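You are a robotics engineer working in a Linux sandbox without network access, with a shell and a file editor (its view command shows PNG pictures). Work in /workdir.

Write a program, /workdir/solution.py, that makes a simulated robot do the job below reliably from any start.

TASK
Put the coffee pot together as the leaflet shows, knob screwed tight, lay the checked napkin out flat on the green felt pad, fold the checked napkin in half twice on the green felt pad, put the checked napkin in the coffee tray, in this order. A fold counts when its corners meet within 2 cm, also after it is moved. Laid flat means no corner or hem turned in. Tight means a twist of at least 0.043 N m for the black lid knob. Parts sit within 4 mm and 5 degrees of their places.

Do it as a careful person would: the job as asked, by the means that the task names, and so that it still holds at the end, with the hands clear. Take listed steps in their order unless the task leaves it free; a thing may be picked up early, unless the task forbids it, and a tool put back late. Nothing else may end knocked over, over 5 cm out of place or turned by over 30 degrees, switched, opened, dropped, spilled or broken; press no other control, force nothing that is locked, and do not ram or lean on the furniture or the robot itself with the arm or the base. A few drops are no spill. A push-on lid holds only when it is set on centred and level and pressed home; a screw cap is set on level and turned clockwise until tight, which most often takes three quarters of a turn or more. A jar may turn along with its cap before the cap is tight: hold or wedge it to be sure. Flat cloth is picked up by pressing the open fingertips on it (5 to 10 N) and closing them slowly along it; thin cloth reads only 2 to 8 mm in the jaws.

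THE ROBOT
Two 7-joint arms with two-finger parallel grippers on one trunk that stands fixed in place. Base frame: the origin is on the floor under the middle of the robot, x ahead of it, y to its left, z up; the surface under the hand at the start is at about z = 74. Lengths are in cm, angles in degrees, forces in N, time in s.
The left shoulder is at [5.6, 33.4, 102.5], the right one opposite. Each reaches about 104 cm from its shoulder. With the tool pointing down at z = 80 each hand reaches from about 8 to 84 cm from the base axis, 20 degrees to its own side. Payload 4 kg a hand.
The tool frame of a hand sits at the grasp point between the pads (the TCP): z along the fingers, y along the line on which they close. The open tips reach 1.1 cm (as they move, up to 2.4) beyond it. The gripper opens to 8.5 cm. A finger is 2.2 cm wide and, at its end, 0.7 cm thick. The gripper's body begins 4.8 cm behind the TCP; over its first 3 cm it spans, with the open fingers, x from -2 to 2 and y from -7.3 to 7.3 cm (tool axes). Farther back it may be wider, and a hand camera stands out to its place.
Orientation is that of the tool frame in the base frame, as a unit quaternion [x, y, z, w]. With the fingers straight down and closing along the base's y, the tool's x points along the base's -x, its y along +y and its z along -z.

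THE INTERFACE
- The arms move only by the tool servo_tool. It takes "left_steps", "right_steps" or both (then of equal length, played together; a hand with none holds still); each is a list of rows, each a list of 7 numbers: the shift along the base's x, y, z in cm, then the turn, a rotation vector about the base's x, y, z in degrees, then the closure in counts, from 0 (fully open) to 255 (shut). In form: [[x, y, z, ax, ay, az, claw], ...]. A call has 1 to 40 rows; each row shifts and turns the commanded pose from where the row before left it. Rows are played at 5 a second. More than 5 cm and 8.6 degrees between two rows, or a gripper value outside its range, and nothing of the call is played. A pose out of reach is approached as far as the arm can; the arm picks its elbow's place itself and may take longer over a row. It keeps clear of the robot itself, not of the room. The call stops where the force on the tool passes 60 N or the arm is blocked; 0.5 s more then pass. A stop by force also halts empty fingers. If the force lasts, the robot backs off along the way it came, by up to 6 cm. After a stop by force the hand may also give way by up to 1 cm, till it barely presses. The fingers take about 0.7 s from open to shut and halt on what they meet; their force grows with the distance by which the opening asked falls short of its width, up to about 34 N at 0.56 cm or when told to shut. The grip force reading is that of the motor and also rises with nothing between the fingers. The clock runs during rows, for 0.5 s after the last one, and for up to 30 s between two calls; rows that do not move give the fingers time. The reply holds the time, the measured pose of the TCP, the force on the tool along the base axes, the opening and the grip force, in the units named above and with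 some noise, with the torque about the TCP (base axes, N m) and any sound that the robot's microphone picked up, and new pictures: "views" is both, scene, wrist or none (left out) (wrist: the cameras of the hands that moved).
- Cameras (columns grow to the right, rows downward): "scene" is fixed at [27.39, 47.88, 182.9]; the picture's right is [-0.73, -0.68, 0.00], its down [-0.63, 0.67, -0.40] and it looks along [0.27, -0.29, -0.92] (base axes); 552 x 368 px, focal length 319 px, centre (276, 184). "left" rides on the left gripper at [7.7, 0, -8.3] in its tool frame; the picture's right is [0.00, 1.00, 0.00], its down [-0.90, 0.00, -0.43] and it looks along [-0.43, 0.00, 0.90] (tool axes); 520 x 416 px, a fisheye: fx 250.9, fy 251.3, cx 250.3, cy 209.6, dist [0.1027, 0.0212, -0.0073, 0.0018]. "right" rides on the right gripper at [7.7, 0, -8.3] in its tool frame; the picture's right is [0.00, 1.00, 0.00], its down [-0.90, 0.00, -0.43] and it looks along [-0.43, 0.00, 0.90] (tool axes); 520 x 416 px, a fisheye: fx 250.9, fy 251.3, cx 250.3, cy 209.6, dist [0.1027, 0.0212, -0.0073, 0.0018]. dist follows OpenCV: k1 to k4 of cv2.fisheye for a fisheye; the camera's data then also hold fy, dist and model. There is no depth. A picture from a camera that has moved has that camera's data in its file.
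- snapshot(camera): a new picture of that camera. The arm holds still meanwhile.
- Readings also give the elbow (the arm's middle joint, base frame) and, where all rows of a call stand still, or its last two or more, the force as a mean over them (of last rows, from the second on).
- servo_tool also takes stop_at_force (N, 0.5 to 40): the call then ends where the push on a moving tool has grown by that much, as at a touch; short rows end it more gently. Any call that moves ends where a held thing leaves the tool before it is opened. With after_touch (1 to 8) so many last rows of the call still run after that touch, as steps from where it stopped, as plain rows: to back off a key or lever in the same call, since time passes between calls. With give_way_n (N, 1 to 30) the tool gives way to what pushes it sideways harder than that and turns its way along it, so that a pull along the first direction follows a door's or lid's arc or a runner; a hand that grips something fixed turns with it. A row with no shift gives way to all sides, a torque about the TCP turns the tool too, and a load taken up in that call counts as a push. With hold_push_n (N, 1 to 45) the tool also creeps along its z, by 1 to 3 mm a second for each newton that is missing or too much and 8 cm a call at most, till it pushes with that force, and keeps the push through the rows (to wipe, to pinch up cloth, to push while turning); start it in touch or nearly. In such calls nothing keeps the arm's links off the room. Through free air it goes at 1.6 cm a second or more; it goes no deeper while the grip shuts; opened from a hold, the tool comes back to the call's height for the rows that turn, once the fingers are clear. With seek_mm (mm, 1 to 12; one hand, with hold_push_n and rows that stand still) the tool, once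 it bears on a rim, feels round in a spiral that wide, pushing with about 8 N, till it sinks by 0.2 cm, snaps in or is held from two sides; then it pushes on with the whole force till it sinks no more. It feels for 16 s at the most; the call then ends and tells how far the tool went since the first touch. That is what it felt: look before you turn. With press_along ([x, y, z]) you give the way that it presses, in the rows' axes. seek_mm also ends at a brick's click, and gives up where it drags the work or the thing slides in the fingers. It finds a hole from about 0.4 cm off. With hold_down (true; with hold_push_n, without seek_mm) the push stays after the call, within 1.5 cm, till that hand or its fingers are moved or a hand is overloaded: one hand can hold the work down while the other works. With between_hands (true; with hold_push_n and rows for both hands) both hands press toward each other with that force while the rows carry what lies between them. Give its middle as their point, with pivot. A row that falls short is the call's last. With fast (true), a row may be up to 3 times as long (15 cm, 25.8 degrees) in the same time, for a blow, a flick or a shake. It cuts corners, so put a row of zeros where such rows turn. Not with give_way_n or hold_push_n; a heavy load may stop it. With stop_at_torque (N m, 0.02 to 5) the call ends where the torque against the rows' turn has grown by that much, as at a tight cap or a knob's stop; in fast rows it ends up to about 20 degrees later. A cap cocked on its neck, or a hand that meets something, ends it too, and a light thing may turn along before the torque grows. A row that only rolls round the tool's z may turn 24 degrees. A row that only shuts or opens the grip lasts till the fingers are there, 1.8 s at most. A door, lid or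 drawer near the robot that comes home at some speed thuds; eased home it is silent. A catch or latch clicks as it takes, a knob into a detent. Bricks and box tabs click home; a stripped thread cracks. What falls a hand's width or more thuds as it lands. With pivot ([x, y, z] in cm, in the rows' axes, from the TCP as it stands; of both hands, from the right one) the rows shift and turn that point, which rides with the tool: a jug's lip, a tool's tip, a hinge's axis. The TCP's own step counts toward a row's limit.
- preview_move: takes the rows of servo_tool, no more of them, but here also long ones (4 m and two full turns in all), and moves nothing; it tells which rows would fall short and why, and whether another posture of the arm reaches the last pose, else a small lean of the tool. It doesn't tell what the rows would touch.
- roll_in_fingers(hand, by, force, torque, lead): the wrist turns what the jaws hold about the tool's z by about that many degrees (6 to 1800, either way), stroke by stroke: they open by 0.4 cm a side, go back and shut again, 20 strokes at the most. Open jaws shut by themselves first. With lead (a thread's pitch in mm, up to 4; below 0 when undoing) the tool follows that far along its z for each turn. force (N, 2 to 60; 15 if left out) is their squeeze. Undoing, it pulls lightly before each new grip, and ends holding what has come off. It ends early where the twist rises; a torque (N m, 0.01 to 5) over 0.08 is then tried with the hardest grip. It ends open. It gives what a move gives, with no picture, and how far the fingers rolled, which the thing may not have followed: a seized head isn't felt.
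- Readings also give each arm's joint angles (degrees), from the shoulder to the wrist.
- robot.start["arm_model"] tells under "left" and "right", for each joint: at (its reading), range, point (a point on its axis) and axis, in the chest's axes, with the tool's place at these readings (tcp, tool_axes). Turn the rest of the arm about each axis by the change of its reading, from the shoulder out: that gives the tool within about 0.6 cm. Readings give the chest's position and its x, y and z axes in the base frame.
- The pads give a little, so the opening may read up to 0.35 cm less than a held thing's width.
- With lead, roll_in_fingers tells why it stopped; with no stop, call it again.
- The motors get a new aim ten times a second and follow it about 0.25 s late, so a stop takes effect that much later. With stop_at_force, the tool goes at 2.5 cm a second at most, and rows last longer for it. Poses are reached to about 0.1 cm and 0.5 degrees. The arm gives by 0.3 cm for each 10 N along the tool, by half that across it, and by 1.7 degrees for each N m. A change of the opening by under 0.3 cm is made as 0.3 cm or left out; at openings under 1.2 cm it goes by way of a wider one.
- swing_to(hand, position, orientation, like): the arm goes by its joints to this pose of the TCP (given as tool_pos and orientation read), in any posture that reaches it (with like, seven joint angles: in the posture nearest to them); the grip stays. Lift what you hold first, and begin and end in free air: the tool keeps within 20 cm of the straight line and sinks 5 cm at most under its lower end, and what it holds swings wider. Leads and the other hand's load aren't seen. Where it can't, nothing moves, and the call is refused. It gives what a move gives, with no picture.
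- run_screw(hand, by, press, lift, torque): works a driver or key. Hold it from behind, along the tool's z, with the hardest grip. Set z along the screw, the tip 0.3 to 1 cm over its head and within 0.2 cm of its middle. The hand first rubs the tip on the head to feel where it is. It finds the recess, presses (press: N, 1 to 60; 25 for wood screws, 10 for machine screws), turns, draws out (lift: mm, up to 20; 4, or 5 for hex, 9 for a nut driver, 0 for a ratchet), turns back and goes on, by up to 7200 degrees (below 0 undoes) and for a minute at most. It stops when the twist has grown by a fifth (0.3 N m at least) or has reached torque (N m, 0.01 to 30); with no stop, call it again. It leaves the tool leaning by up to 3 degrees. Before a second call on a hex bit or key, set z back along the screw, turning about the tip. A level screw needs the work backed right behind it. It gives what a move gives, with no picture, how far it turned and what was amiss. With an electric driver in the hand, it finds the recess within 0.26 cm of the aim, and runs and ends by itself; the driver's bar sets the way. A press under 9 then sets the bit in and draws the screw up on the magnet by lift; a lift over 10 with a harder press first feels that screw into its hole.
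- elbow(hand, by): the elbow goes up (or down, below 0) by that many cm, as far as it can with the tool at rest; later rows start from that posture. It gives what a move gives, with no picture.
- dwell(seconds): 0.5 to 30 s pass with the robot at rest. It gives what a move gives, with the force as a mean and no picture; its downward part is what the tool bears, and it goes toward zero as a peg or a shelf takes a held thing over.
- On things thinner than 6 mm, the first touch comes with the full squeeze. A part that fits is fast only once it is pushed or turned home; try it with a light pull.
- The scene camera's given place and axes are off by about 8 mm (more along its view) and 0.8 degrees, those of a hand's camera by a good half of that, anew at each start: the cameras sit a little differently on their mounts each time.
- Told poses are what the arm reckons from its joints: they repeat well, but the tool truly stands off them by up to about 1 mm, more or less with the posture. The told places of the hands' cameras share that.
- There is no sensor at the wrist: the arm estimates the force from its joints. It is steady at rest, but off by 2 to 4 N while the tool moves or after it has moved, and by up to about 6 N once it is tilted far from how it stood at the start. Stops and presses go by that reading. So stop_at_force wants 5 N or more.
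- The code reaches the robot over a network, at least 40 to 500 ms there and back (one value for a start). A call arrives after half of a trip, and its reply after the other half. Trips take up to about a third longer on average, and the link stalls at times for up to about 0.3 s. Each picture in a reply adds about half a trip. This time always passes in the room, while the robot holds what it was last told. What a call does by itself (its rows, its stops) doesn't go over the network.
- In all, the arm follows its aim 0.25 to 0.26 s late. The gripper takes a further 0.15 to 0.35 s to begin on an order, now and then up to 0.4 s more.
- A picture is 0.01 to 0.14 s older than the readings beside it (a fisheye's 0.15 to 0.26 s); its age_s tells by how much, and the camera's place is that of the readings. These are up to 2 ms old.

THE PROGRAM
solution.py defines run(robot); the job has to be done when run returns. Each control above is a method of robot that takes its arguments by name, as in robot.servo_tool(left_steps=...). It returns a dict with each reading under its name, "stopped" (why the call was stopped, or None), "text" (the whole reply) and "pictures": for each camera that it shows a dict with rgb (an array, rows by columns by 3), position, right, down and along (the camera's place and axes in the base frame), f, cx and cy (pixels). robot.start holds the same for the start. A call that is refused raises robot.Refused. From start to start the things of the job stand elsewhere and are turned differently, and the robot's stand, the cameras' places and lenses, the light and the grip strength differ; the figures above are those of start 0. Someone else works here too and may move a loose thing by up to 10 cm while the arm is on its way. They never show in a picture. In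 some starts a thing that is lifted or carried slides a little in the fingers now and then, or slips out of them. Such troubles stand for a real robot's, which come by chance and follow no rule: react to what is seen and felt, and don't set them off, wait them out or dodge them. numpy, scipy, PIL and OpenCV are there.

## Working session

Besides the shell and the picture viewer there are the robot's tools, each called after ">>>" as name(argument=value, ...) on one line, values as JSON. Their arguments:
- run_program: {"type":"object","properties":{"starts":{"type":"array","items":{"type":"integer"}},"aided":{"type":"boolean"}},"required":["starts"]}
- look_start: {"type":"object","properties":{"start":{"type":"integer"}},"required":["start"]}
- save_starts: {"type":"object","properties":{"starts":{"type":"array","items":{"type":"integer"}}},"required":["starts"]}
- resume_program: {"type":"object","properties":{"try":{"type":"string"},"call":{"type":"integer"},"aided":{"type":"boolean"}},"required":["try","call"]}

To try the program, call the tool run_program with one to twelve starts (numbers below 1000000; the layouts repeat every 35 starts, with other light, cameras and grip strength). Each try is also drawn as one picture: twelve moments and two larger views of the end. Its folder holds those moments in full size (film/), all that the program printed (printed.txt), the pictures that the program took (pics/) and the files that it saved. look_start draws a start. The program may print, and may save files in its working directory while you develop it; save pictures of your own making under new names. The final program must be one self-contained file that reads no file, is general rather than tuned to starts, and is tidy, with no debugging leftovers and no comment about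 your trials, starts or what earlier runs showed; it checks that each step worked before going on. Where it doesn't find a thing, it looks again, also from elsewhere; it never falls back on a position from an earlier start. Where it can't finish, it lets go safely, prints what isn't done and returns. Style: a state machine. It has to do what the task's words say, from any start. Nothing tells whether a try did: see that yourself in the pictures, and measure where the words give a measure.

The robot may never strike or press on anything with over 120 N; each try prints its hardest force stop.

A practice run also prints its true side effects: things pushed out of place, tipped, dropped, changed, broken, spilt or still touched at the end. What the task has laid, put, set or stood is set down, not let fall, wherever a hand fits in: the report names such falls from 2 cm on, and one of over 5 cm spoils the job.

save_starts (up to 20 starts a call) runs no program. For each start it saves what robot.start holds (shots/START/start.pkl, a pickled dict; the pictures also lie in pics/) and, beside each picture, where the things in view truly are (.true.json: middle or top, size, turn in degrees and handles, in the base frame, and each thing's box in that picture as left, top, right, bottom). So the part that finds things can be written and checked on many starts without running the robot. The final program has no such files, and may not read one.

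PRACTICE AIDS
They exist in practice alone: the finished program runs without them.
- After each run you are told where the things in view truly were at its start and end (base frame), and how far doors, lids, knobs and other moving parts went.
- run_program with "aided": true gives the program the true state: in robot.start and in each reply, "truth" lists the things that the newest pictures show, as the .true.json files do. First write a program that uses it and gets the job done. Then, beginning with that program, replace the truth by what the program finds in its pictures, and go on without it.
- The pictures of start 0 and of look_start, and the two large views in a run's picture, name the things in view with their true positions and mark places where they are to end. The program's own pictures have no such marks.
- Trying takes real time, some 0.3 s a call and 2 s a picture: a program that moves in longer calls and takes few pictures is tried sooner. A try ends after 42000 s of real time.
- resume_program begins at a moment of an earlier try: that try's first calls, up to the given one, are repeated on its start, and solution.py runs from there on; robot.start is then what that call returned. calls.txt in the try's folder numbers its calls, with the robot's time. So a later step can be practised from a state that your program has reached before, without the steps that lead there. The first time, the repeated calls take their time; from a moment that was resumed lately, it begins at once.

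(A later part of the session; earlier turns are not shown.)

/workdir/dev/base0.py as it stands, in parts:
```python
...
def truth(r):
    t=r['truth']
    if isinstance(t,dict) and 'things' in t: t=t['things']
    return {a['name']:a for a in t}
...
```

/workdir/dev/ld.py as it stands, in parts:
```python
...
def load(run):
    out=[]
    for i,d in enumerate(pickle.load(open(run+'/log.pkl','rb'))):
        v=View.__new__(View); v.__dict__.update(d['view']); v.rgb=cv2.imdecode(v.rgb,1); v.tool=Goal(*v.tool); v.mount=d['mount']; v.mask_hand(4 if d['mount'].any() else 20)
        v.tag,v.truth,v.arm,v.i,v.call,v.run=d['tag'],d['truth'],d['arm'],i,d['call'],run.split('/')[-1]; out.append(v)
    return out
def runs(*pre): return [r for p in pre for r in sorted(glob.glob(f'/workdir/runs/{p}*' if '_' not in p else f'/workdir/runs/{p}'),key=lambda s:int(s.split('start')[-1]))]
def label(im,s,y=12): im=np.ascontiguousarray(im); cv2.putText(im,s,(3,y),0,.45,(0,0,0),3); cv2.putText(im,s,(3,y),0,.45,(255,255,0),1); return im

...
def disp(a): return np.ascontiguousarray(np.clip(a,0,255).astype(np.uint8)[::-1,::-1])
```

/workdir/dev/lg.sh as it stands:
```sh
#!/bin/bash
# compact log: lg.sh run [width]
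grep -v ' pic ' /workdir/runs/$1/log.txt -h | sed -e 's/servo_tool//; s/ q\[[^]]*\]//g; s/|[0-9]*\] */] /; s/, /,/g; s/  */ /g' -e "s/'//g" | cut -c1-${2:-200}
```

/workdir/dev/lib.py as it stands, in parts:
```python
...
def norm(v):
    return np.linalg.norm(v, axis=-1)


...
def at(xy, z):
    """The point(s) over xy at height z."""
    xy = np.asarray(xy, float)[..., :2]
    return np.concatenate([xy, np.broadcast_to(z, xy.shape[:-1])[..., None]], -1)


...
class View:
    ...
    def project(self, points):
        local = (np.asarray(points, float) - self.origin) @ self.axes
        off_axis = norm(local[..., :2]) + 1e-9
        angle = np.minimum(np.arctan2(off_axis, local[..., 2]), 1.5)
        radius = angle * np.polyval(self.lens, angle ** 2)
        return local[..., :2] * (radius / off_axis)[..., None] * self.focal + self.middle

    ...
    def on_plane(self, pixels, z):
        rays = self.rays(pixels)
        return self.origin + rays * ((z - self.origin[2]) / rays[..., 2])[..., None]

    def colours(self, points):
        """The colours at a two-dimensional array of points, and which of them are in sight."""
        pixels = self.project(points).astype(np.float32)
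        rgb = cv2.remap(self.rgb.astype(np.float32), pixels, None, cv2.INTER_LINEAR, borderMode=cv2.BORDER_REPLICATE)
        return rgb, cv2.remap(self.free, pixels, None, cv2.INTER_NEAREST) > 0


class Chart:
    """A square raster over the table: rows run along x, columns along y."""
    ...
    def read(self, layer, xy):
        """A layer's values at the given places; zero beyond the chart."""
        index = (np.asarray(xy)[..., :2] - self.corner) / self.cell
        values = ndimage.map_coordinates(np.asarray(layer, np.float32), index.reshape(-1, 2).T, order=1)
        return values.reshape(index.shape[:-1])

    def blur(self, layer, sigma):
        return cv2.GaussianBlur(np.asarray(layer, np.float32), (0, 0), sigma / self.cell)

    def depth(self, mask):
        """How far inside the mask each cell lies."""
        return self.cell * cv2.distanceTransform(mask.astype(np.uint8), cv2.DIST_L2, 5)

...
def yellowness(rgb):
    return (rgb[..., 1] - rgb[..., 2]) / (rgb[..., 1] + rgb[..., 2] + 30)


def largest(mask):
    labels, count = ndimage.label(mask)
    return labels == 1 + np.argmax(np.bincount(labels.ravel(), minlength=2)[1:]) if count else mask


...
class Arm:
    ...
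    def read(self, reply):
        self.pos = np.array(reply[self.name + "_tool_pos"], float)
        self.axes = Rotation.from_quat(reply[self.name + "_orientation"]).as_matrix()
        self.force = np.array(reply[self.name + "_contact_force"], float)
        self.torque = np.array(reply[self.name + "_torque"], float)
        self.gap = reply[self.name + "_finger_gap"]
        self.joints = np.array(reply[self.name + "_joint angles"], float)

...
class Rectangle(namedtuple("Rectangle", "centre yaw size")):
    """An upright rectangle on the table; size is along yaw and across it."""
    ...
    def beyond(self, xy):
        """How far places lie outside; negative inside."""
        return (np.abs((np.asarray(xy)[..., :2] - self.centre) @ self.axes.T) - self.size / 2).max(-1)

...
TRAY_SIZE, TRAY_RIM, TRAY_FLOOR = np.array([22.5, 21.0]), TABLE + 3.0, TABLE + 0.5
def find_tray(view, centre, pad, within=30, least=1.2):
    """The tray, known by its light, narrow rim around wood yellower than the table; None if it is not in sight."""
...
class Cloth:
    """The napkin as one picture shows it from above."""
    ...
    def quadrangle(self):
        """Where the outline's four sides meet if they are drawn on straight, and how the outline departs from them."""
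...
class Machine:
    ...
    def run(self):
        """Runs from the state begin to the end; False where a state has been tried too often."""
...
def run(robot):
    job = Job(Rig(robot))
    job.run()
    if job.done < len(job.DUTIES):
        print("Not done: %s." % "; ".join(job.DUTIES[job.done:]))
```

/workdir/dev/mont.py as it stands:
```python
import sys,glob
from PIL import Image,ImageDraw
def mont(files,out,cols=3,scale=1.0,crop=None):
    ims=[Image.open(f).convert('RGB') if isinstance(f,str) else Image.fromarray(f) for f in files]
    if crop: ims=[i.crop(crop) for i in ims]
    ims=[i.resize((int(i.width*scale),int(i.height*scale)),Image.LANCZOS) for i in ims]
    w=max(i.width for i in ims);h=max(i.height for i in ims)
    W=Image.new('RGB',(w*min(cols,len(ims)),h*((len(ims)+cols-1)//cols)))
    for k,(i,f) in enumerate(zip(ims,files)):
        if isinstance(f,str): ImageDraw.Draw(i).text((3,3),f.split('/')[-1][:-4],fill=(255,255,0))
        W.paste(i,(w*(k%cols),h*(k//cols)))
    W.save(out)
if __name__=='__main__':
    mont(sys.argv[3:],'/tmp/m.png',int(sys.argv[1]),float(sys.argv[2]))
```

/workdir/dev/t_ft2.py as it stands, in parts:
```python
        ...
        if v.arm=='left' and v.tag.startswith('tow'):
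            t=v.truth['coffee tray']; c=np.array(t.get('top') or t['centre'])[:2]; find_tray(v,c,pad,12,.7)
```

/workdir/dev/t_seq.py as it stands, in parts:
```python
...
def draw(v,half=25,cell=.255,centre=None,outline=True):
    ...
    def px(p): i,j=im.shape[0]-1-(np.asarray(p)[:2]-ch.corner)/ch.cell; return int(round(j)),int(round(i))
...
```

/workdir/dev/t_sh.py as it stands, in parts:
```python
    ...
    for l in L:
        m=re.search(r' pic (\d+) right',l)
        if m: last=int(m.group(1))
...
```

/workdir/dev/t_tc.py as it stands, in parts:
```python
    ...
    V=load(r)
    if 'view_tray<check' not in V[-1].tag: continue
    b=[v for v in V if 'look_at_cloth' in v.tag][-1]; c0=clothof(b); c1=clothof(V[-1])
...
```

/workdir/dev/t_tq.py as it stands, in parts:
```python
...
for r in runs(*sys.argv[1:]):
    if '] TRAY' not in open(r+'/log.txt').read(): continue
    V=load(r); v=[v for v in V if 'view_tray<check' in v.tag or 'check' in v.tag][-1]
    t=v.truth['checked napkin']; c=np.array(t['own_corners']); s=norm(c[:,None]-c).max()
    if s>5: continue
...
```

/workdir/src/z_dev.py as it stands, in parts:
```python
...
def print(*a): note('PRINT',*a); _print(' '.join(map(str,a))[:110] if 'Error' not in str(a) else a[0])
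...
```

View /workdir/dev/o.png

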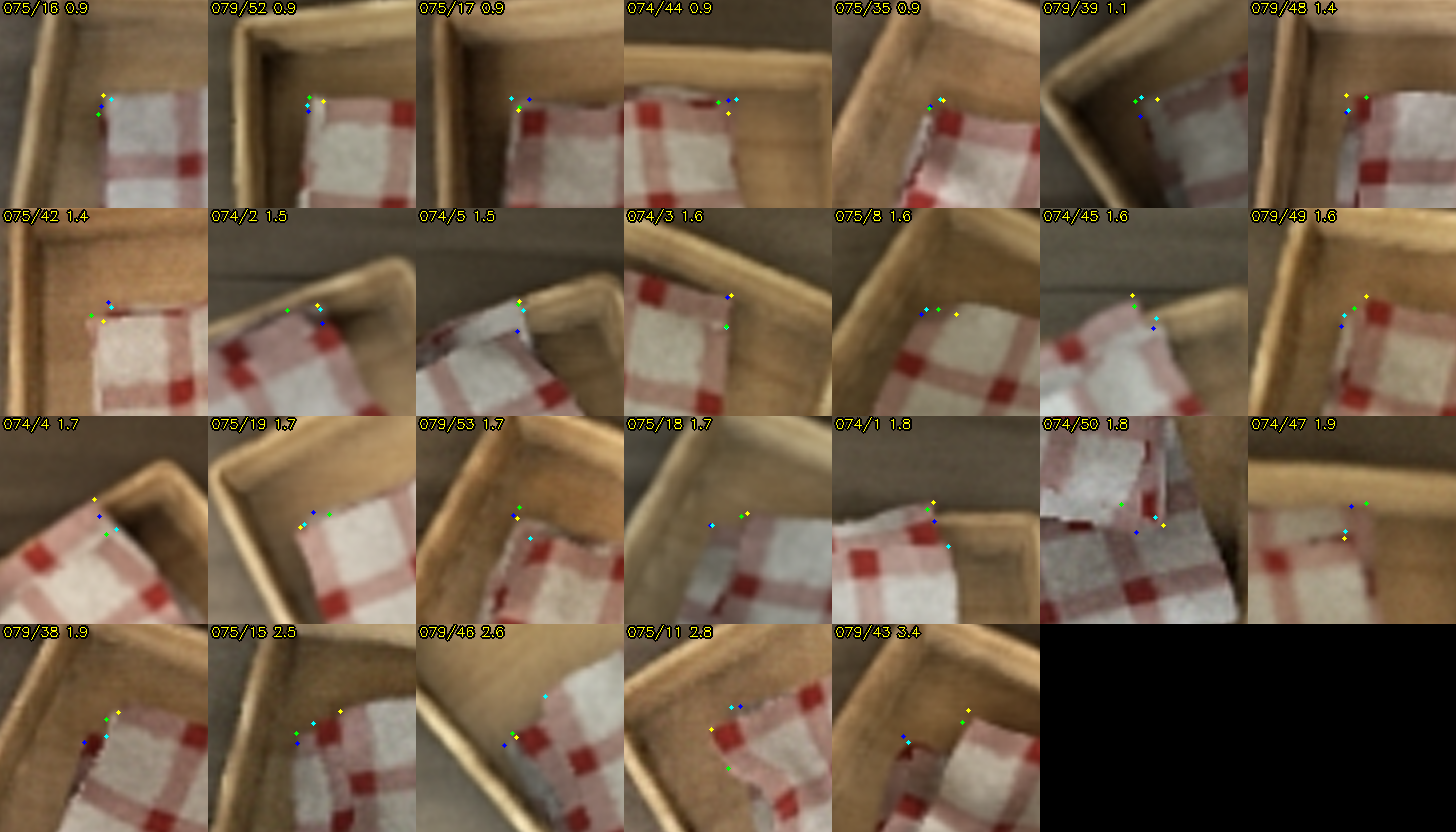

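```bash
cd /workdir/dev; cat t_tc.py | head -30; cat > t_tm.py <<'E'
from ld import *
import re
np.set_printoptions(precision=1,suppress=True,linewidth=220,floatmode='fixed',sign=' ')
ims=[]
for r in runs(*sys.argv[1:]):
    T=open(r+'/log.txt').read()
    if '] TRAY' not in T: continue
    V=load(r); v=[v for v in V if 'view_tray<check' in v.tag or 'check' in v.tag][-1]
    t=v.truth['checked napkin']; c=np.array(t['own_corners']); s=norm(c[:,None]-c).max()
    K=eval(re.findall(r'KEEP (.*)',T)[0]); pad=Rectangle(np.array(K['pad'][0]),K['pad'][1],np.array(K['pad'][2]))
    tr=find_tray(v,np.array(v.truth['coffee tray']['centre'][:2]),pad,12,.9)
    cl=Cloth.__new__(Cloth); chart=cl.chart=Chart(tr.centre,20,.1); ground=at(chart.xy,TRAY_FLOOR+.4)
    rgb,seen=v.colours(ground); inside=seen&(tr.beyond(v.on_plane(v.project(ground),TRAY_RIM))<-.1)
    y=chart.blur(yellowness(rgb),.12); lo,hi=np.percentile(y[inside],[25,75])
    m=ndimage.binary_fill_holes(largest(chart.blur(inside&(y<(lo+hi)/2),.15)>.5))
    cl.outline=chart.xy[m&(chart.depth(m)<1.2*chart.cell)]; q=cl.quadrangle(); k=np.argmin(norm(q.corners-c[:,:2].mean(0)))
    im=rgb.copy(); im[m&(chart.depth(m)<.12)]=(0,255,255)
    ims.append((s,label(disp(im[70:-70,70:-70]),'%s %.1f'%(v.run.replace('_start','/'),s)),(v.run.replace('_start','/').ljust(7),'%.1f miss %.2f area %.0f'%(s,q.missing[k],m.sum()*.01),np.roll(q.hems,-k),np.roll(q.missing,-k),'%.1f  y %.2f %.2f'%(q.waviness,lo,hi))))
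ims.sort(key=lambda a:a[0]); mont([i[1] for i in ims],'o.png',6)
for i in ims: print(*i[2])
E
python3 t_tm.py 075 079 085
```

```text
from t_seq import *
for r in runs(*sys.argv[1:]):
    V=load(r)
    if 'view_tray<check' not in V[-1].tag: continue
    b=[v for v in V if 'look_at_cloth' in v.tag][-1]; c0=clothof(b); c1=clothof(V[-1])
    print(r[-12:],max((round(find_again(b,V[-1],at(c0.quadrangle().centre,75),c1.centre,2.5,t,6)[1],2),t) for t in range(40,260,2)),c1.area)Traceback (most recent call last):
  File "/workdir/dev/t_tm.py", line 12, in <module>
    cl=Cloth.__new__(Cloth); chart=cl.chart=Chart(tr.centre,20,.1); ground=at(chart.xy,TRAY_FLOOR+.4)
                                                  ^^^^^^^^^
AttributeError: 'NoneType' object has no attribute 'centre'
```

```bash
cd /workdir/dev; python3 - <<'E'
s=open('t_tm.py').read()
s=s.replace("    cl=Cloth.__new__","    if tr is None: print('NOTRAY',r,v.tag,v.truth['coffee tray']); tt=v.truth['coffee tray']; tr=Rectangle(np.array(tt['centre'][:2]),tt['yaw'],TRAY_SIZE)\n    cl=Cloth.__new__")
s=s.replace("K=eval(re.findall(r'KEEP (.*)',T)[0]);","K=eval(re.findall(r'KEEP (.*)',T+open('../runs/079_start46/log.txt').read())[0]);")
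open('t_tm.py','w').write(s)
E
python3 t_tm.py 075 079 085
```

```text
NOTRAY /workdir/runs/079_start53 look<view_tray<check<run {'name': 'coffee tray', 'centre': [83.0, -19.7, 75.5], 'size': [22.5, 21.0, 3.0], 'yaw': -115.0, 'tilt': 0, 'foot_top_z': [74.0, 77.0]}Traceback (most recent call last):
  File "/workdir/dev/t_tm.py", line 8, in <module>
    V=load(r); v=[v for v in V if 'view_tray<check' in v.tag or 'check' in v.tag][-1]
                 ~~~~~~~~~~~~~~~~~~~~~~~~~~~~~~~~~~~~~~~~~~~~~~~~~~~~~~~~~~~~~~~~^^^^
IndexError: list index out of range
```

```bash
cd /workdir/dev; python3 t_tm.py 075 079; grep "\] tray" ../runs/07[59]*/log.txt | awk '{print $1,$NF}' | sed 's/..\/runs\///;s/\/log.txt:\S*//' | awk '{a[$1]=a[$1]" "$2} END{for(k in a)print k,a[k]}' | sort | paste - - -
```

```text
NOTRAY /workdir/runs/079_start53 look<view_tray<check<run {'name': 'coffee tray', 'centre': [83.0, -19.7, 75.5], 'size': [22.5, 21.0, 3.0], 'yaw': -115.0, 'tilt': 0, 'foot_top_z': [74.0, 77.0]}
075/16  0.9 miss 0.37 area 253 [ 15.5  15.9  15.3  14.7] [ 0.4  0.8  0.5  0.0] 0.4  y 0.02 0.13
079/52  0.9 miss 0.12 area 244 [ 15.4  15.4  14.3  14.9] [ 0.1  0.7  0.2  0.3] 0.4  y 0.05 0.17
075/17  0.9 miss 0.15 area 250 [ 15.6  15.1  14.7  15.3] [ 0.2  0.2  0.1  0.6] 0.3  y 0.06 0.17
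075/35  0.9 miss 0.51 area 246 [ 14.8  14.9  15.4  15.0] [ 0.5  0.2  0.2  0.2] 0.3  y 0.04 0.16
079/39  1.1 miss 0.50 area 236 [ 14.1  14.0  15.1  15.1] [ 0.5  0.6  0.5  0.6] 0.8  y 0.04 0.15
079/48  1.4 miss 0.91 area 253 [ 15.6  15.1  15.5  14.8] [ 0.9  0.2  0.3  0.0] 0.3  y 0.03 0.14
075/42  1.4 miss 0.50 area 250 [ 15.3  15.4  15.6  14.9] [ 0.5  0.1  0.4  0.2] 0.4  y 0.06 0.17
075/8   1.6 miss 1.02 area 246 [ 16.0  15.6  15.6  14.3] [ 1.0  1.7  0.4  0.1] 0.6  y 0.08 0.20
079/49  1.6 miss 0.59 area 250 [ 15.2  15.2  15.2  15.2] [ 0.6  0.2  0.3  0.3] 0.5  y 0.09 0.20
075/19  1.7 miss 0.33 area 238 [ 15.0  14.4  15.4  14.9] [ 0.3  0.6  0.3  0.3] 0.4  y 0.04 0.16
079/53  1.7 miss 0.31 area 241 [ 14.6  15.1  15.3  14.8] [ 0.3  0.6  0.3  0.2] 0.3  y 0.07 0.17
075/18  1.7 miss 1.07 area 259 [ 15.6  15.4  15.7  15.2] [ 1.1  0.2  0.3  0.1] 0.3  y 0.02 0.14
079/38  1.9 miss 0.66 area 263 [ 16.7  16.0  15.4  14.8] [ 0.7  1.4  0.3  0.1] 0.4  y 0.05 0.16
075/15  2.5 miss 1.08 area 259 [ 16.0  15.2  15.6  15.7] [ 1.1  0.0  0.3  0.1] 0.3  y 0.04 0.16
079/46  2.6 miss 0.81 area 192 [ 12.5  15.9   9.8  15.8] [ 0.8  0.3  0.1  0.1] 0.4  y 0.05 0.17
075/11  2.8 miss 0.31 area 227 [ 14.3  14.2  15.1  14.4] [ 0.3  0.8  0.5  0.4] 0.5  y 0.05 0.16
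079/43  3.4 miss 1.77 area 242 [ 15.6  14.2  15.1  15.1] [ 1.8  0.4  0.2  0.0] 0.9  y 0.07 0.18
075_start11  1.81 1.75 1.13	075_start13  1.71 1.77	075_start14  1.85
075_start15  1.86 1.85 1.20	075_start16  1.88 1.86 1.16	075_start17  1.79 1.87 1.17
075_start18  1.89 1.90 1.18	075_start19  1.76 1.76 1.16	075_start35  1.61 1.56 1.06
075_start41  1.79	075_start42  1.81 1.78 1.05	075_start8  1.88 1.88 1.20
079_start36  1.70	079_start37  1.76	079_start38  1.78 1.81 1.05
079_start39  1.90 1.90 1.21	079_start40  1.90	079_start43  1.81 1.67 1.02
079_start46  1.84 1.82 1.26	079_start48  1.61 1.72 1.01	079_start49  1.86 1.87 1.20
079_start51  1.87	079_start52  1.67 1.78 1.04	079_start53  1.46 1.33 0.82
```

```bash
cd /workdir/dev; cat ed.py; grep "FOLD1" ../runs/07[459]*/log.txt | awk -F'[][]' '{print}' | sed 's/..\/runs\///;s/\/log.txt:\S*//;s/\[\[.*//' | awk '!s[$1]++' | cut -c1-150; ./lg.sh 079_start51 200 | grep -v "drift\|tray" | cut -c1-190 | head -90
```

```text
def sub(f,*pairs):
    p='/workdir/src/'+f; s=open(p).read()
    for a,b in zip(pairs[::2],pairs[1::2]):
        if s.count(a)!=1: print('!!',f,s.count(a),'matches for',a[:70])
        s=s.replace(a,b)
    open(p,'w').write(s)
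def cut(f,a,b,new):
    p='/workdir/src/'+f; s=open(p).read(); i=s.index(a); j=s.index(b,i+1) if b else len(s)
    open(p,'w').write(s[:i]+new+s[j:])
074_start0 FOLD1 gaps [0.79 0.92] hems [15.09 31.49 15.06 31.42] miss [0.16 0.51 0.66 0.29] 0.32 
074_start1 FOLD1 gaps [0.88 1.24] hems [15.62 31.52 15.57 31.98] miss [0.11 0.45 0.29 0.24] 0.41 
074_start2 FOLD1 gaps [0.33 1.36] hems [15.21 31.17 15.34 32.5 ] miss [0.5  0.6  0.31 0.3 ] 0.52 
074_start3 FOLD1 gaps [1.17 1.93] hems [15.57 31.61 15.33 32.43] miss [0.37 0.41 0.36 0.21] 0.31 
074_start4 FOLD1 gaps [0.87 1.43] hems [16.01 31.96 15.71 32.56] miss [0.08 0.49 0.56 0.36] 0.51 
074_start44 FOLD1 gaps [0.72 1.22] hems [16.11 32.58 15.42 32.03] miss [0.07 0.28 0.19 0.49] 0.54 
074_start45 FOLD1 gaps [0.59 0.62] hems [15.39 31.41 15.3  31.6 ] miss [0.25 0.35 0.39 0.06] 0.22 
074_start47 FOLD1 gaps [0.42 1.12] hems [15.76 31.65 15.27 32.28] miss [0.26 0.26 0.16 0.35] 0.42 
074_start5 FOLD1 gaps [0.41 1.46] hems [15.67 32.03 15.32 32.38] miss [0.16 0.12 0.16 0.28] 0.47 
074_start50 FOLD1 gaps [0.36 0.59] hems [15.25 30.94 15.24 31.77] miss [0.31 0.08 0.18 0.15] 0.37 
074_start6 FOLD1 gaps [0.42 1.57] hems [15.59 31.4  15.41 32.58] miss [0.16 0.67 0.28 0.44] 0.47 
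075_start11 FOLD1 gaps [0.92 1.12] hems [15.21 31.44 15.67 31.55] miss [0.39 0.14 0.16 0.3 ] 0.41 
075_start13 FOLD1 gaps [1.79 1.79] hems [15.79 31.86 15.6  32.37] miss [0.22 0.47 0.91 0.07] 0.43 
075_start14 FOLD1 gaps [1.1  2.78] hems [15.43 31.94 17.04 31.66] miss [0.16 0.4  0.76 0.04] 0.68 
075_start15 FOLD1 gaps [0.7  1.51] hems [15.11 31.14 15.35 31.56] miss [0.4  0.39 0.34 0.22] 0.45 
075_start16 FOLD1 gaps [0.83 0.84] hems [15.06 32.24 15.55 31.88] miss [0.09 0.26 0.57 0.42] 0.44 
075_start17 FOLD1 gaps [1.16 1.61] hems [15.91 32.17 15.69 32.36] miss [0.46 0.82 0.04 0.44] 0.40 
075_start18 FOLD1 gaps [0.63 2.03] hems [15.19 31.49 15.65 31.91] miss [0.42 0.46 0.38 0.44] 0.46 
075_start19 FOLD1 gaps [0.24 0.81] hems [15.71 31.15 15.56 32.49] miss [0.64 0.18 0.3  0.37] 0.49 
075_start35 FOLD1 gaps [1.08 1.61] hems [15.6  31.28 15.59 31.81] miss [0.19 0.09 1.09 0.19] 0.72 
075_start41 FOLD1 gaps [3.15 3.36] hems [16.87 31.83 16.48 31.99] miss [0.28 0.5  0.41 0.2 ] 0.29 
075_start42 FOLD1 gaps [0.79 1.14] hems [15.63 31.62 15.59 32.09] miss [0.24 0.18 0.67 0.34] 0.46 
075_start8 FOLD1 gaps [0.47 0.59] hems [15.52 31.46 15.19 31.88] miss [0.26 0.62 0.7  0.12] 0.42 
079_start37 FOLD1 gaps [0.45 0.46] hems [15.84 31.49 15.84 32.21] miss [0.32 0.34 0.44 0.33] 0.36 
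079_start38 FOLD1 gaps [0.22 1.32] hems [15.75 31.89 15.63 32.45] miss [0.46 0.11 0.04 0.09] 0.33 
079_start39 FOLD1 gaps [1.3 1.5] hems [15.78 31.84 15.55 31.92] miss [0.17 0.22 0.19 0.1 ] 0.54 
079_start40 FOLD1 gaps [0.58 1.52] hems [15.52 31.67 15.65 32.12] miss [0.16 0.51 0.3  0.31] 0.33 
079_start43 FOLD1 gaps [0.93 2.06] hems [15.59 31.46 15.48 31.99] miss [0.38 0.34 0.15 0.09] 0.41 
079_start46 FOLD1 gaps [0.88 1.36] hems [15.52 31.62 15.51 31.83] miss [0.16 0.83 0.28 0.22] 0.40 
079_start48 FOLD1 gaps [0.63 0.64] hems [15.27 31.32 14.97 32.  ] miss [0.29 0.36 0.61 0.27] 0.39 
079_start49 FOLD1 gaps [1.17 1.46] hems [15.24 31.55 15.76 32.1 ] miss [0.15 0.16 0.53 0.46] 0.52 
079_start52 FOLD1 gaps [0.9  0.99] hems [15.52 31.41 15.17 32.12] miss [0.13 0.1  0.36 0.4 ] 0.49 
079_start53 FOLD1 gaps [0.41 0.86] hems [15.62 31.59 15.83 32.07] miss [0.28 0.75 0.74 0.33] 0.61 
[0] STATE begin 1
[0] STATE begin 1
[9] #1 swing_to |l [47.99,35.97,108.04] F[0.0,0.3,-0.4] T0.17 g8.53 E34 
[17] #2 swing_to |r [48.0,-36.09,108.05] F[0.2,-0.1,-2.6] T-0.42 g8.53 E-34 
[17] STATE seek_pad 1
[20] #3 |r [52.52,0.08,108.0] F[-0.7,-2.0,-2.1] T-0.3 g8.53 E-22 
[20] STATE calibrate_camera 1
[24] #5 |r [54.53,-5.2,100.87] F[-0.1,1.4,-0.5] T-0.19 g8.53 E-21 
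[30] #7 |r [54.45,16.65,100.79] F[-1.3,0.0,-1.2] T-0.27 g8.53 E-8 
[33] #9 |r [52.56,5.77,106.52] F[-0.8,0.5,-0.6] T-0.33 g8.53 E-18 
[36] #11 |r [66.41,-26.65,101.39] F[-2.5,-0.3,-0.4] T-0.41 g8.53 E-33 
[40] #13 |r [48.02,-30.59,108.0] F[-0.2,1.1,-1.1] T-0.31 g8.53 E-34 
[40] STATE calibrate_camera 2
[44] #14 |l [54.36,16.31,100.71] F[-0.7,1.2,0.6] T0.11 g8.53 E26 
[50] #16 |l [54.57,-5.56,100.9] F[0.5,1.3,-1.3] T0.0 g8.53 E19 
[53] #18 |l [52.54,5.37,106.49] F[0.2,2.0,0.1] T0.07 g8.53 E25 
[53] STATE assemble 1
[53] STATE spread 1
[53] STATE begin 1
[53] STATE assess 1
[57] #20 |l [47.98,41.24,108.04] F[0.3,0.6,0.5] T0.12 g8.53 E35 
[59] #21 |r [46.84,-22.81,106.91] F[0.5,-0.8,-1.3] T-0.08 g8.53 E-33 
[59] CLOTH area 261.36 open 0.26 [25.41 14.87 21.1 14.48] [6.97 1.39 0.82 1.01] 7.33 [[43.1,-16.3,74.1],[40.8,-23.6,75.4],[60.7,-28.3,74.1],[53.3,-19.2,75.9]]
[59] STATE lay_by_one 1
[59] ONE Tip(place=array([ 41.27700368,-16.0952997 ]),inward=-51.70898526346161,likeness=0.0,stripes=0)
[62] #23 |r [42.18,-17.28,82.12] F[1.0,-0.5,1.7] T-0.08 g4.57 E-29 
[64] #24 |r [42.26,-17.29,76.41] F[0.1,-1.2,3.7] T-0.05 g4.61 E-27 
[67] #25 {hold_push_n: 7} |r [42.45,-17.31,76.73] F[0.2,-2.2,8.4] T-0.15 g1.55 E-27 
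[70] #26 {hold_push_n: 7} |r [42.38,-17.21,76.69] F[-0.5,-0.5,6.4] T0.04 g1.19 E-27 
[71] #27 |r [42.1,-17.36,78.9] F[-0.4,0.9,-2.8] T-0.34 g1.15 E-28 
[71] pinched [1.15] variant 0
[75] #28 |r [54.51,-25.74,123.92] F[-1.0,-0.5,-2.3] T-0.31 g0.25 E-33 
[80] #29 |r [55.03,18.8,77.87] F[-0.1,0.3,0.4] T-0.1 g0.25 E-10 
[83] #30 |r [55.01,18.1,85.26] F[-0.1,0.2,-1.9] T-0.13 g2.77 E-12 
[83] STATE assess 2
[86] #31 |r [48.88,1.21,106.84] F[0.0,0.0,-2.5] T-0.22 g8.5 E-22 
[86] CLOTH area 270.29 open 0.26 [12.17 29.57 6.3 31.15] [1.36 1.77 0.39 2.03] 3.37 [[55.4,19.9,74.5],[49.7,-6.6,75.2],[57.9,-12.2,74.6],[57.1,-1.0,74.5]]
[86] STATE lay_by_one 2
[86] ONE Tip(place=array([54.47114265,21.53772637]),inward=-103.61902580748726,likeness=0.0,stripes=0)
[90] #33 |r [53.75,20.18,82.78] F[-0.6,-0.7,-1.3] T-0.17 g4.64 E-3 
[91] #34 |r [53.68,20.27,76.84] F[-0.8,-0.2,1.2] T-0.06 g4.64 E-2 
[95] #35 {hold_push_n: 7} |r [53.89,20.19,77.07] F[-0.8,-1.0,6.9] T-0.27 g1.48 E-2 
[103] #36 {hold_push_n: 7} |r [53.95,20.23,77.02] F[-0.9,-0.4,6.1] T-0.14 g0.47 E-2 
[105] #37 |r [53.53,20.16,79.09] F[0.0,-0.6,-1.1] T-0.23 g0.22 E-2 
[105] pinched [0.22] variant 0
[110] #38 |r [54.53,-25.9,123.84] F[-0.6,0.8,-0.7] T-0.24 g0.22 E-33 
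[114] #39 |r [54.99,18.77,77.74] F[-1.7,-0.8,-0.9] T-0.16 g0.22 E-10 
[118] #40 |r [55.08,18.02,85.26] F[-0.5,-1.8,-2.3] T-0.17 g2.81 E-12 
[118] STATE assess 3
[120] #41 |r [48.9,1.2,106.87] F[0.3,-0.6,-0.5] T-0.2 g8.53 E-22 
[120] CLOTH area 446.69 open 0.43 [17.44 40.68 14.72 41.18] [ 8.35 3.17 11.24 2.23] 7.88 [[54.4,21.4,74.9],[48.5,-6.5,74.5],[62.0,-18.2,74.3],[58.8,-3.8,78.7]]
[120] plan -50.38 True
[120] PAIR False Tip(place=array([ 62.12114265,-17.61227363]),inward=90.38133067242546,likeness=0.5385799407958984,stripes=0) Tip(place=array([48.17114265,-6.06227363]),inward=22.61850685984
[120] STATE lay_by_two 1
[125] #43 |r [62.53,-16.07,82.42] F[-0.1,0.2,-1.8] T0.02 g4.61 E-28 
[128] #44 |l [49.52,-5.42,82.62] F[0.8,1.7,0.0] T0.04 g4.61 E16 
[130] #45 |l [49.59,-5.43,76.68] F[0.1,2.2,2.6] T0.18 g4.61 E14 |r [62.63,-16.04,76.62] F[-1.8,-0.2,4.4] T0.08 g4.64 E-28 
[139] #46 {hold_push_n: 7} |l [49.73,-5.53,76.95] F[0.9,2.5,7.5] T0.05 g1.48 E14 |r [62.66,-15.96,76.62] F[-1.3,1.0,6.8] T-0.03 g1.44 E-27 
[148] #47 {hold_push_n: 7} |l [49.54,-5.58,76.98] F[-0.9,0.1,7.2] T0.01 g0.25 E15 |r [62.67,-16.33,76.59] F[-0.3,-2.6,6.4] T-0.07 g0.14 E-27 
[149] #48 |l [49.61,-5.41,79.25] F[0.6,1.3,-1.1] T-0.01 g0.25 E15 |r [62.44,-15.81,78.96] F[-0.8,-0.7,-2.3] T-0.13 g0.14 E-27 
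[149] pinched [0.25,0.14] variant 0
[150] #49 |l [49.92,-5.6,88.4] F[1.1,0.8,-0.2] T0.08 g0.25 E17 |r [62.12,-15.57,88.47] F[0.6,0.4,-0.9] T-0.11 g0.14 E-28 
[155] #50 |l [50.12,12.91,113.79] F[0.3,1.0,0.2] T0.12 g0.25 E29 |r [49.88,-3.89,113.71] F[-1.4,0.4,-3.0] T-0.13 g0.14 E-19 
[158] #51 {stop_at_force: 7} |r [49.9,-7.86,113.72] F[0.3,3.6,-0.5] T-0.12 g0.14 E-21 STOP stopped in row 13 (right hand): the force on the tool changed by as much as was asked; the stopped 
[158] STRETCH 20.28 [ 0.3 -2.2 -0.6] [ 0.3 3.6 -0.5]
[162] #52 |l [32.03,14.45,95.8] F[1.6,-0.4,0.7] T0.14 g0.25 E32 |r [32.04,-5.86,95.92] F[0.0,1.4,-2.0] T-0.07 g0.14 E-28 
[167] #53 |l [71.58,14.35,77.78] F[-1.4,-1.1,2.0] T0.14 g0.25 E26 |r [71.6,-5.33,77.82] F[-1.3,0.1,1.9] T-0.17 g0.14 E-16 
[171] #54 |l [71.55,14.36,85.26] F[0.6,1.2,0.2] T0.08 g2.84 E26 |r [71.45,-5.52,85.32] F[0.1,1.0,-1.7] T-0.13 g2.77 E-17 
[171] STATE assess 4
[175] #55 |l [47.96,41.29,107.99] F[0.9,1.8,-0.9] T0.08 g8.53 E35 
[179] #56 |r [51.86,5.26,106.91] F[0.2,0.9,-1.2] T-0.18 g8.53 E-17 
[179] CLOTH area 470.65 open 0.45 [41.99 18.57 39.81 16.34] [ 0.49 3.01 10.8 11.29] 8.36 [[45.0,18.5,75.0],[71.8,15.2,76.0],[74.9,-6.8,75.4],[72.0,6.0,74.5]]
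[179] plan 0.00 False
[179] PAIR False Tip(place=array([75.32114265,-7.16227363]),inward=141.10200067872407,likeness=0.293693870306015,stripes=0) Tip(place=array([75.32114265,13.98772637]),inward=-155.10275610343
[179] STATE lay_by_two 2
[183] #58 |r [73.85,-6.63,82.79] F[-0.5,-0.2,-3.1] T-0.17 g4.61 E-26 
[187] #59 |l [73.78,13.73,82.85] F[0.6,1.1,-0.4] T0.19 g4.57 E30 
[189] #60 |l [73.83,13.8,76.86] F[-0.3,-0.5,1.4] T0.22 g4.57 E30 |r [73.92,-6.53,76.84] F[-2.1,0.1,-0.1] T-0.26 g4.61 E-26 
[192] #61 {hold_push_n: 7} |l [73.86,13.64,77.09] F[-0.8,0.9,6.9] T0.24 g1.51 E30 |r [74.35,-6.68,77.03] F[-0.4,-2.5,6.5] T-0.32 g1.37 E-25 
[206] #62 {hold_push_n: 7} |l [73.92,13.64,77.1] F[-0.3,-0.1,7.6] T0.15 g0.22 E30 |r [74.1,-6.33,77.01] F[-0.1,0.0,7.0] T-0.13 g0.14 E-25 
[207] #63 |l [73.68,13.9,79.23] F[-0.5,-0.4,-0.5] T0.17 g0.14 E30 |r [73.65,-6.71,78.98] F[-0.8,0.6,-2.8] T-0.23 g0.14 E-26 
[207] pinched [0.14,0.14] variant 0
[208] #64 |l [73.57,13.32,88.47] F[0.1,0.8,-1.2] T0.13 g0.14 E30 |r [73.65,-6.14,88.42] F[0.7,1.4,-1.7] T-0.09 g0.14 E-25 
[211] #65 |l [50.08,13.41,113.76] F[-0.3,0.5,0.1] T0.12 g0.14 E29 |r [50.06,-4.27,113.89] F[-0.1,0.1,-3.2] T-0.1 g0.14 E-24 
[214] #66 {stop_at_force: 7} |r [49.99,-8.53,113.88] F[-1.9,2.2,-2.2] T-0.14 g0.14 E-27 STOP stopped in row 14 (right hand): the force on the tool changed by as much as was asked; the stoppe
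[214] STRETCH 21.38 [ 0.3 -3.5 -1.2] [-1.9 2.2 -2.2]
[218] #67 |l [32.02,15.04,95.76] F[0.5,-0.3,0.2] T0.16 g0.14 E32 |r [32.09,-6.0,95.73] F[-1.5,0.2,-0.7] T-0.06 g0.14 E-28 
[223] #68 |l [71.55,14.98,77.84] F[-0.6,0.0,0.8] T0.15 g0.14 E26 |r [71.51,-5.78,77.72] F[-0.2,0.4,-1.4] T-0.03 g0.14 E-20 
[226] #69 |l [71.51,15.01,85.37] F[0.6,0.7,-0.9] T0.01 g2.77 E26 |r [71.44,-5.81,85.25] F[-1.1,-0.3,-2.7] T-0.19 g2.77 E-20 
[226] STATE assess 5
```

```bash
cd /workdir/dev; cat t_c.py | head -30; cat t_seq.py | head -50
```

```text
from t_seq import *
V=[v for r in runs(*sys.argv[1:]) for v in load(r)]
T=[v for a in('left','right') for v in V if v.tag=='trial' and v.arm==a]
mont([label(v.rgb[60:400,70:430].copy(),f'{v.arm} {v.call}') for v in T+V[-1:]]+[draw(v,18,.1,outline=False)[0][10:350,:360] for v in V if 'look_at_cloth' in v.tag][-1:],'/workdir/dev/o.png',5,1.0)
from ld import *
def padof(v): return Rectangle(np.array(v.truth['green felt pad']['top'][:2]),0,np.array([39,38.5]))
def roomof(v):
    r=Room(); r.pad=padof(v); t=v.truth['coffee tray']; r.tray=Rectangle(np.array(t.get('top',t.get('centre'))[:2]),t['yaw'],TRAY_SIZE); return r
def clothof(v): return Cloth(v,np.array(v.truth['checked napkin']['centre'][:2]),roomof(v))
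def draw(v,half=25,cell=.255,centre=None,outline=True):
    t=v.truth['checked napkin']; ch=Chart(t['centre'] if centre is None else centre,half,cell)
    im=disp(v.colours(at(ch.xy,74.5))[0])
    def px(p): i,j=im.shape[0]-1-(np.asarray(p)[:2]-ch.corner)/ch.cell; return int(round(j)),int(round(i))
    if outline:
        try:
            c=clothof(v)
            for p in c.outline[::3]: cv2.circle(im,px(p),0,(255,255,0))
        except Trouble: pass
    for k,c in enumerate(t['own_corners']):
        p=px(v.on_plane(v.project(np.array(c)),74.5)); cv2.circle(im,p,3,(0,0,255),1); cv2.putText(im,str(k),(p[0]+4,p[1]+10),0,.4,(0,0,255),1)
    return label(im,f"{v.run[4:]} #{v.call} {t['lies_open']}"),px
if __name__=='__main__':
    rows=[[draw(v)[0] for v in load(r) if 'look_at_cloth' in v.tag][int(sys.argv[1]):int(sys.argv[2])] for r in runs(*sys.argv[3:])]
    n=max(map(len,rows)); mont([im for r in rows for im in r+[rows[0][0]*0]*(n-len(r))],'/workdir/dev/o.png',n,1)
```

```bash
cd /workdir/dev; cat > t_sp.py <<'E'
from t_seq import *
import re
r=runs(sys.argv[1])[0]; V=load(r); L=open(r+'/log.txt').read().split('\n'); ims=[]; cur=None
lo,hi=(int(x) for x in sys.argv[2].split('-')) if len(sys.argv)>2 else (0,1e9)
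for l in L:
    m=re.search(r' pic (\d+) right',l)
    if m: last=int(m.group(1))
    if ('] CLOTH' in l or '] FOLD' in l or '] TRAY' in l):
        cur=None
        if lo<=V[last].call<=hi: im,px=draw(V[last],24,.24,outline=False); ims.append(im); cur=im; row=24
    if cur is None: continue
    if '] PAIR' in l or '] ONE' in l:
        for a in re.findall(r'place=array\(\[(.*?)\]',l): cv2.circle(cur,px(np.array(eval(a))),5,(255,255,0),1)
    m=re.search(r'\] (STATE (smooth|square_up|draw_back|quarter_turn|slide_to_edge|carry)|STRETCH [\d.]+|PRINT .{0,30})',l)
    if m: cur[:]=label(cur,m.group(1).replace('STATE ','').replace('PRINT ',''),row); row+=12
mont(ims,'o.png',7)
E
python3 t_sp.py 079_start51
```

```text
(no output)
```

View /workdir/dev/o.png

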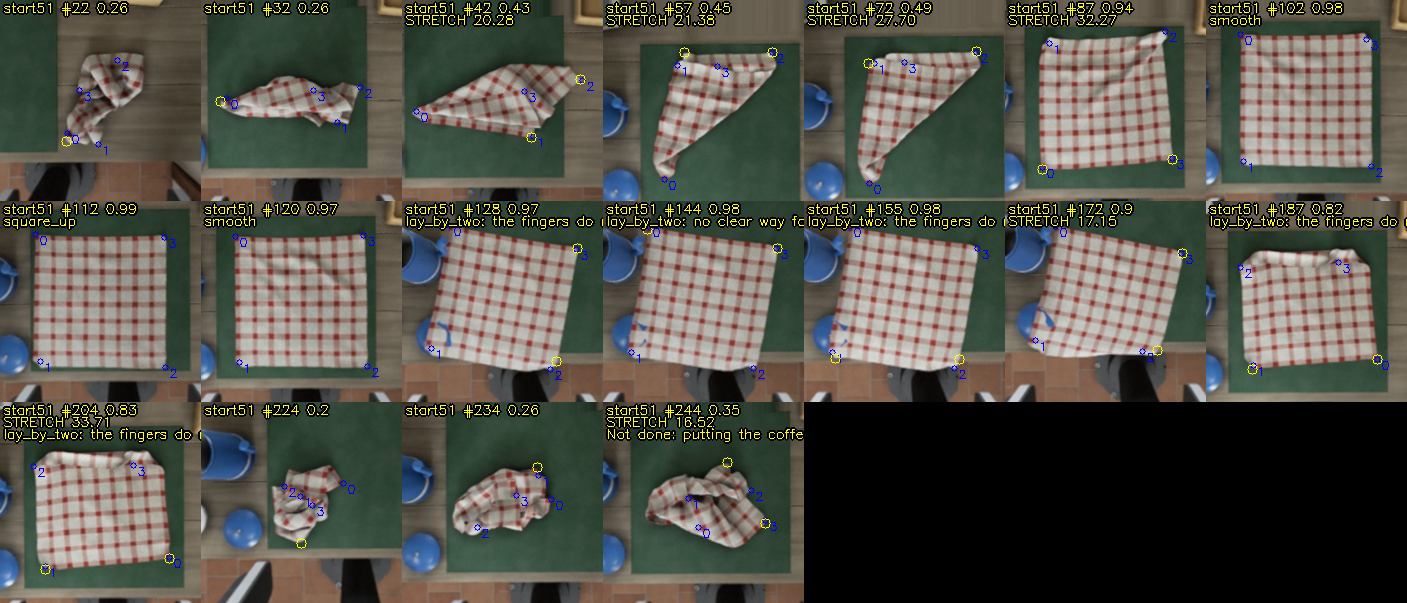

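```bash
cd /workdir/dev; cat > t_sm.py <<'E'
import sys,re,glob,numpy as np
np.set_printoptions(precision=1,suppress=True,linewidth=200,floatmode='fixed',sign=' ')
def A(m): return np.array([float(x) for x in re.findall(r'-?\d+\.?\d*',m)])
def C(l): return A(re.findall(r'\[\[.*?\]\]',l)[-1]).reshape(-1,3)
def order(c):
    d=c[:,:2]-c[:,:2].mean(0); return c[np.argsort((np.degrees(np.arctan2(d[:,1],d[:,0]))+180)%360)]
for d in sorted(sum([glob.glob('../runs/%s_start*'%r) for r in sys.argv[1:]],[]),key=lambda s:(s.split('_')[0],int(s.split('start')[1]))):
    L=[l for l in open(d+'/log.txt') if re.search(r'\] (CLOTH|STATE (smooth|square_up|lay_by|fold )|PRINT lay)',l)]
    s=''
    for k,l in enumerate(L):
        if 'PRINT' in l: s+='x'
        elif 'CLOTH' in l:
            o=float(l.split('open ')[1].split()[0]); m=A(re.findall(r'\[[^\[\]|]*\]',l)[1])
            s+=' ' if o<.93 else ' (%s)'%','.join('%.0f%s'%(10*x,'^' if z>75.2 else '') for x,z in zip(m,order(C(l))[:,2]))
        else: s+={'smooth':'S','square_up':'Q','lay_by_one':'1','lay_by_two':'2','fold':'OK'}[l.split()[2]]
        if 'smooth' in l and k+1<len(L) and 'CLOTH' in L[k+1]: s+='%.0f'%np.linalg.norm((C(L[k+1])-C(L[k-1])).mean(0))
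    print(d[8:].replace('_start','/').ljust(7),s)
E
python3 t_sm.py 074 075 079
```

```text
074/0    1 2 2x 2 (2,28^,11^,2)Q (4,29^,11^,2)2x (6,30^,10^,18)S1 (5,3^,9^,9)S0 (5,2^,8^,9)OK
074/1    1 2 2x 2 2 (5,16^,10,4)S0 (5,6^,7,5)OK
074/2    1 2 2 2 (2,21,7,5)Q (3,21,6,5)2 (10,7^,11^,7)S4 (9,7^,3^,7)Q (9,7^,3^,8)OK
074/3    1 2 2x 2 2 (9,5,2^,8)S0 (8,4,3^,6)OK
074/4    1 2 2 (6,8^,7^,5)Q (6,8^,7^,6)2 (6,14^,8^,7)S1 (7,4^,7,3)OK
074/5    1 2 (2,17^,2,4)Q (1,18^,0,6)S0 (1,6,2,5)OK
074/6    1 2x 2 2 (14,0^,13^,6)S4 (11,2^,7^,5)Q (8,2^,8^,6)Q (10,1^,7^,6)S0 (9,2^,6^,7)OK
074/7    1 2 2 2x (8,1,10,7)2 (5,18^,9^,5^)S0 (5,7^,8^,6^)OK
074/44   1x 1 2 2 (1,7,3,2)Q (2,6,4,3)S0 (2,6,3,3)OK
074/45   2 2 (5,33^,2^,5)Q (5,33^,3,5)S1 (6,3^,2,5)OK
074/47   1 2 2x 2 (0^,3,8^,4)Q (0^,3,7^,4)S0 (0^,3,8^,3)OK
074/50   1 2 2x 2x 2 2 (15,4^,3,6)2 (4,18^,9^,2)S1 (5,6^,5^,3)OK
075/8    1 2 2 (7,14^,11,4^)S0 (5,7^,9,5^)OK
075/11   1 2 2 2x 2 2x 1 2 2 (6,8^,12^,5)S1 (7,7,4^,5)OK
075/13   1 2 2 2x 2 (7,2,6,2^)S0 (6,3,6,1^)OK
075/14   1 2 2x 1 2 (12,12^,12,10)S7 (12,14^,9,10)2 (7,12^,4^,6^)S0 (7,6^,3^,6^)OK
075/15   1 2x 1 1 2 2 (2,27,8,8)S1 (2,16^,8,5)S4 (3,4^,8,5)Q (1,8^,8,6)OK
075/16   1 2 2 (7,3,9^,7)S1 (7,3,2^,7)OK
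075/17   1 2x 2 2 (3,3^,9^,3)S0 (4,3^,1^,4)OK
075/18   1x 1 2 2 (6,8^,7,5)S0 (6,7^,6,4)OK
075/19   1 2 2 (1,27^,3,1)Q (2,26^,2,1)S1 (2,6^,2,2)OK
075/35   1 2 2 2 (7,6,2,7)Q (7,5,2,7)Q (7,6,2,8)S0 (6,5,2,6)OK
075/41   1 2 2x 2x 2 1 2 2x (10,26,1,11^)2 (1^,12^,10^,5)S6 (2^,14^,10,4)2 (7,2,6,6^)S0 (7,3,5,4^)OK
075/42   1 2 2 2 (1,8,1^,5)S0 (1,9,0^,5)OK
079/36   1 2 2x 2x 2 (9^,6^,11^,7)S6 (4,9^,1^,2)2 (5,17^,1^,5)S3 (7,3,3^,4)Q (6,5,1^,5)OK
079/37   1 2 2 (15^,0^,14^,9)S0 (6^,2^,5^,8)OK
079/38   1 2 2 (3,1,2^,3)OK
079/39   1 2 2 (2,26^,3,3)S1 (2,4^,2,3)OK
079/40   1 2 2 2 (1^,32^,7^,13)S6 (2,32^,14,12)Q (3,33^,4,10)S1 (2,9,5,8)Q (2,10,4,9)Q (3,10,4,11)2 (10^,9,21^,5)S0 (8^,10,6^,5)OK
079/43   1 2 2x 2x 2x 1x 2 (15^,8,7^,1)Q (16^,9,9^,1)2 (8,16^,4,4)S0 (8,6,4,4)OK
079/46   1 2 (4,9,22,0)S3 (4,7,25,1)Q (4,9,16,1)S7 (4,9,20,1)Q (4,9,20,1)2 (5,8^,4^,15^)S0 (6,1^,4^,6)OK
079/48   1 2 2 2 2x 1 2 2 2x 2x 1x 2 (10^,5,11,1)2 (1^,6,3^,5^)S0 (2^,4,4^,4^)OK
079/49   1 2x 2 2 2x 2 (6,6,21^,4)Q (7,3,20^,5)S5 (3,2,8^,6)Q (5,2,9^,5)S5 (4,2,8^,6)Q (4,3,9^,4)OK
079/51   1 1 2 2 2 (2,9^,15^,9^)2 (6,14^,0,8)S4 (7,6^,0,12)Q (5,5^,1,9)S11 (1,6^,2,16^)2x (4,10^,5,2^)2x (4,8^,3,3^)2x 2 2x 2x 1 1 2
079/52   1 2 2 2 2x 2 (14,6,10^,6)Q (16,7,12^,6)2 (6,22^,4^,8)Q (6,22^,4^,10)S0 (6,7^,5^,5)OK
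079/53   1 2 2x 2 2x 1 2x 2 (2,17,13^,14)S0 (3,13,8^,5)S0 (2,13,7^,6)2 (13^,10^,6,8)Q (11^,8^,6,8)S6 (22,11^,4,8)Q (16^,10^,5,7)S0 (9^,6^,4,6)Q (8^,7^,4,6)OK
```

```bash
cd /workdir/dev; cat > t_rp.py <<'E'
from t_seq import *
import re
ims=[]
for r in runs(*sys.argv[1:]):
    V=load(r); L=open(r+'/log.txt').read().split('\n'); P=[]; st={}; on=False
    for l in L:
        m=re.search(r' pic (\d+) ',l)
        if m: P.append(int(m.group(1)))
        if '] FOLD1' in l: on=True
        if on:
            for w in('shut','top','down','out'):
                if '] TRIAL '+w+' ' in l: st[w]=P[-2:]
            if '] FOLD2' in l: e=P[-1]; break
    f=lambda i:label(cv2.resize(V[i].rgb[30:400,40:460],(273,240),interpolation=cv2.INTER_AREA),f'{V[i].arm} {V[i].call}')
    ims+=[f(st['top'][0]),f(st['top'][1]),f(st['out'][0]),f(st['out'][1]),draw(V[e],12,.1,outline=False)[0][:240]]
mont(ims,'o.png',5)
E
python3 t_rp.py 075_start8 075_start19 075_start11 079_start43 079_start52
```

```text
(no output)
```

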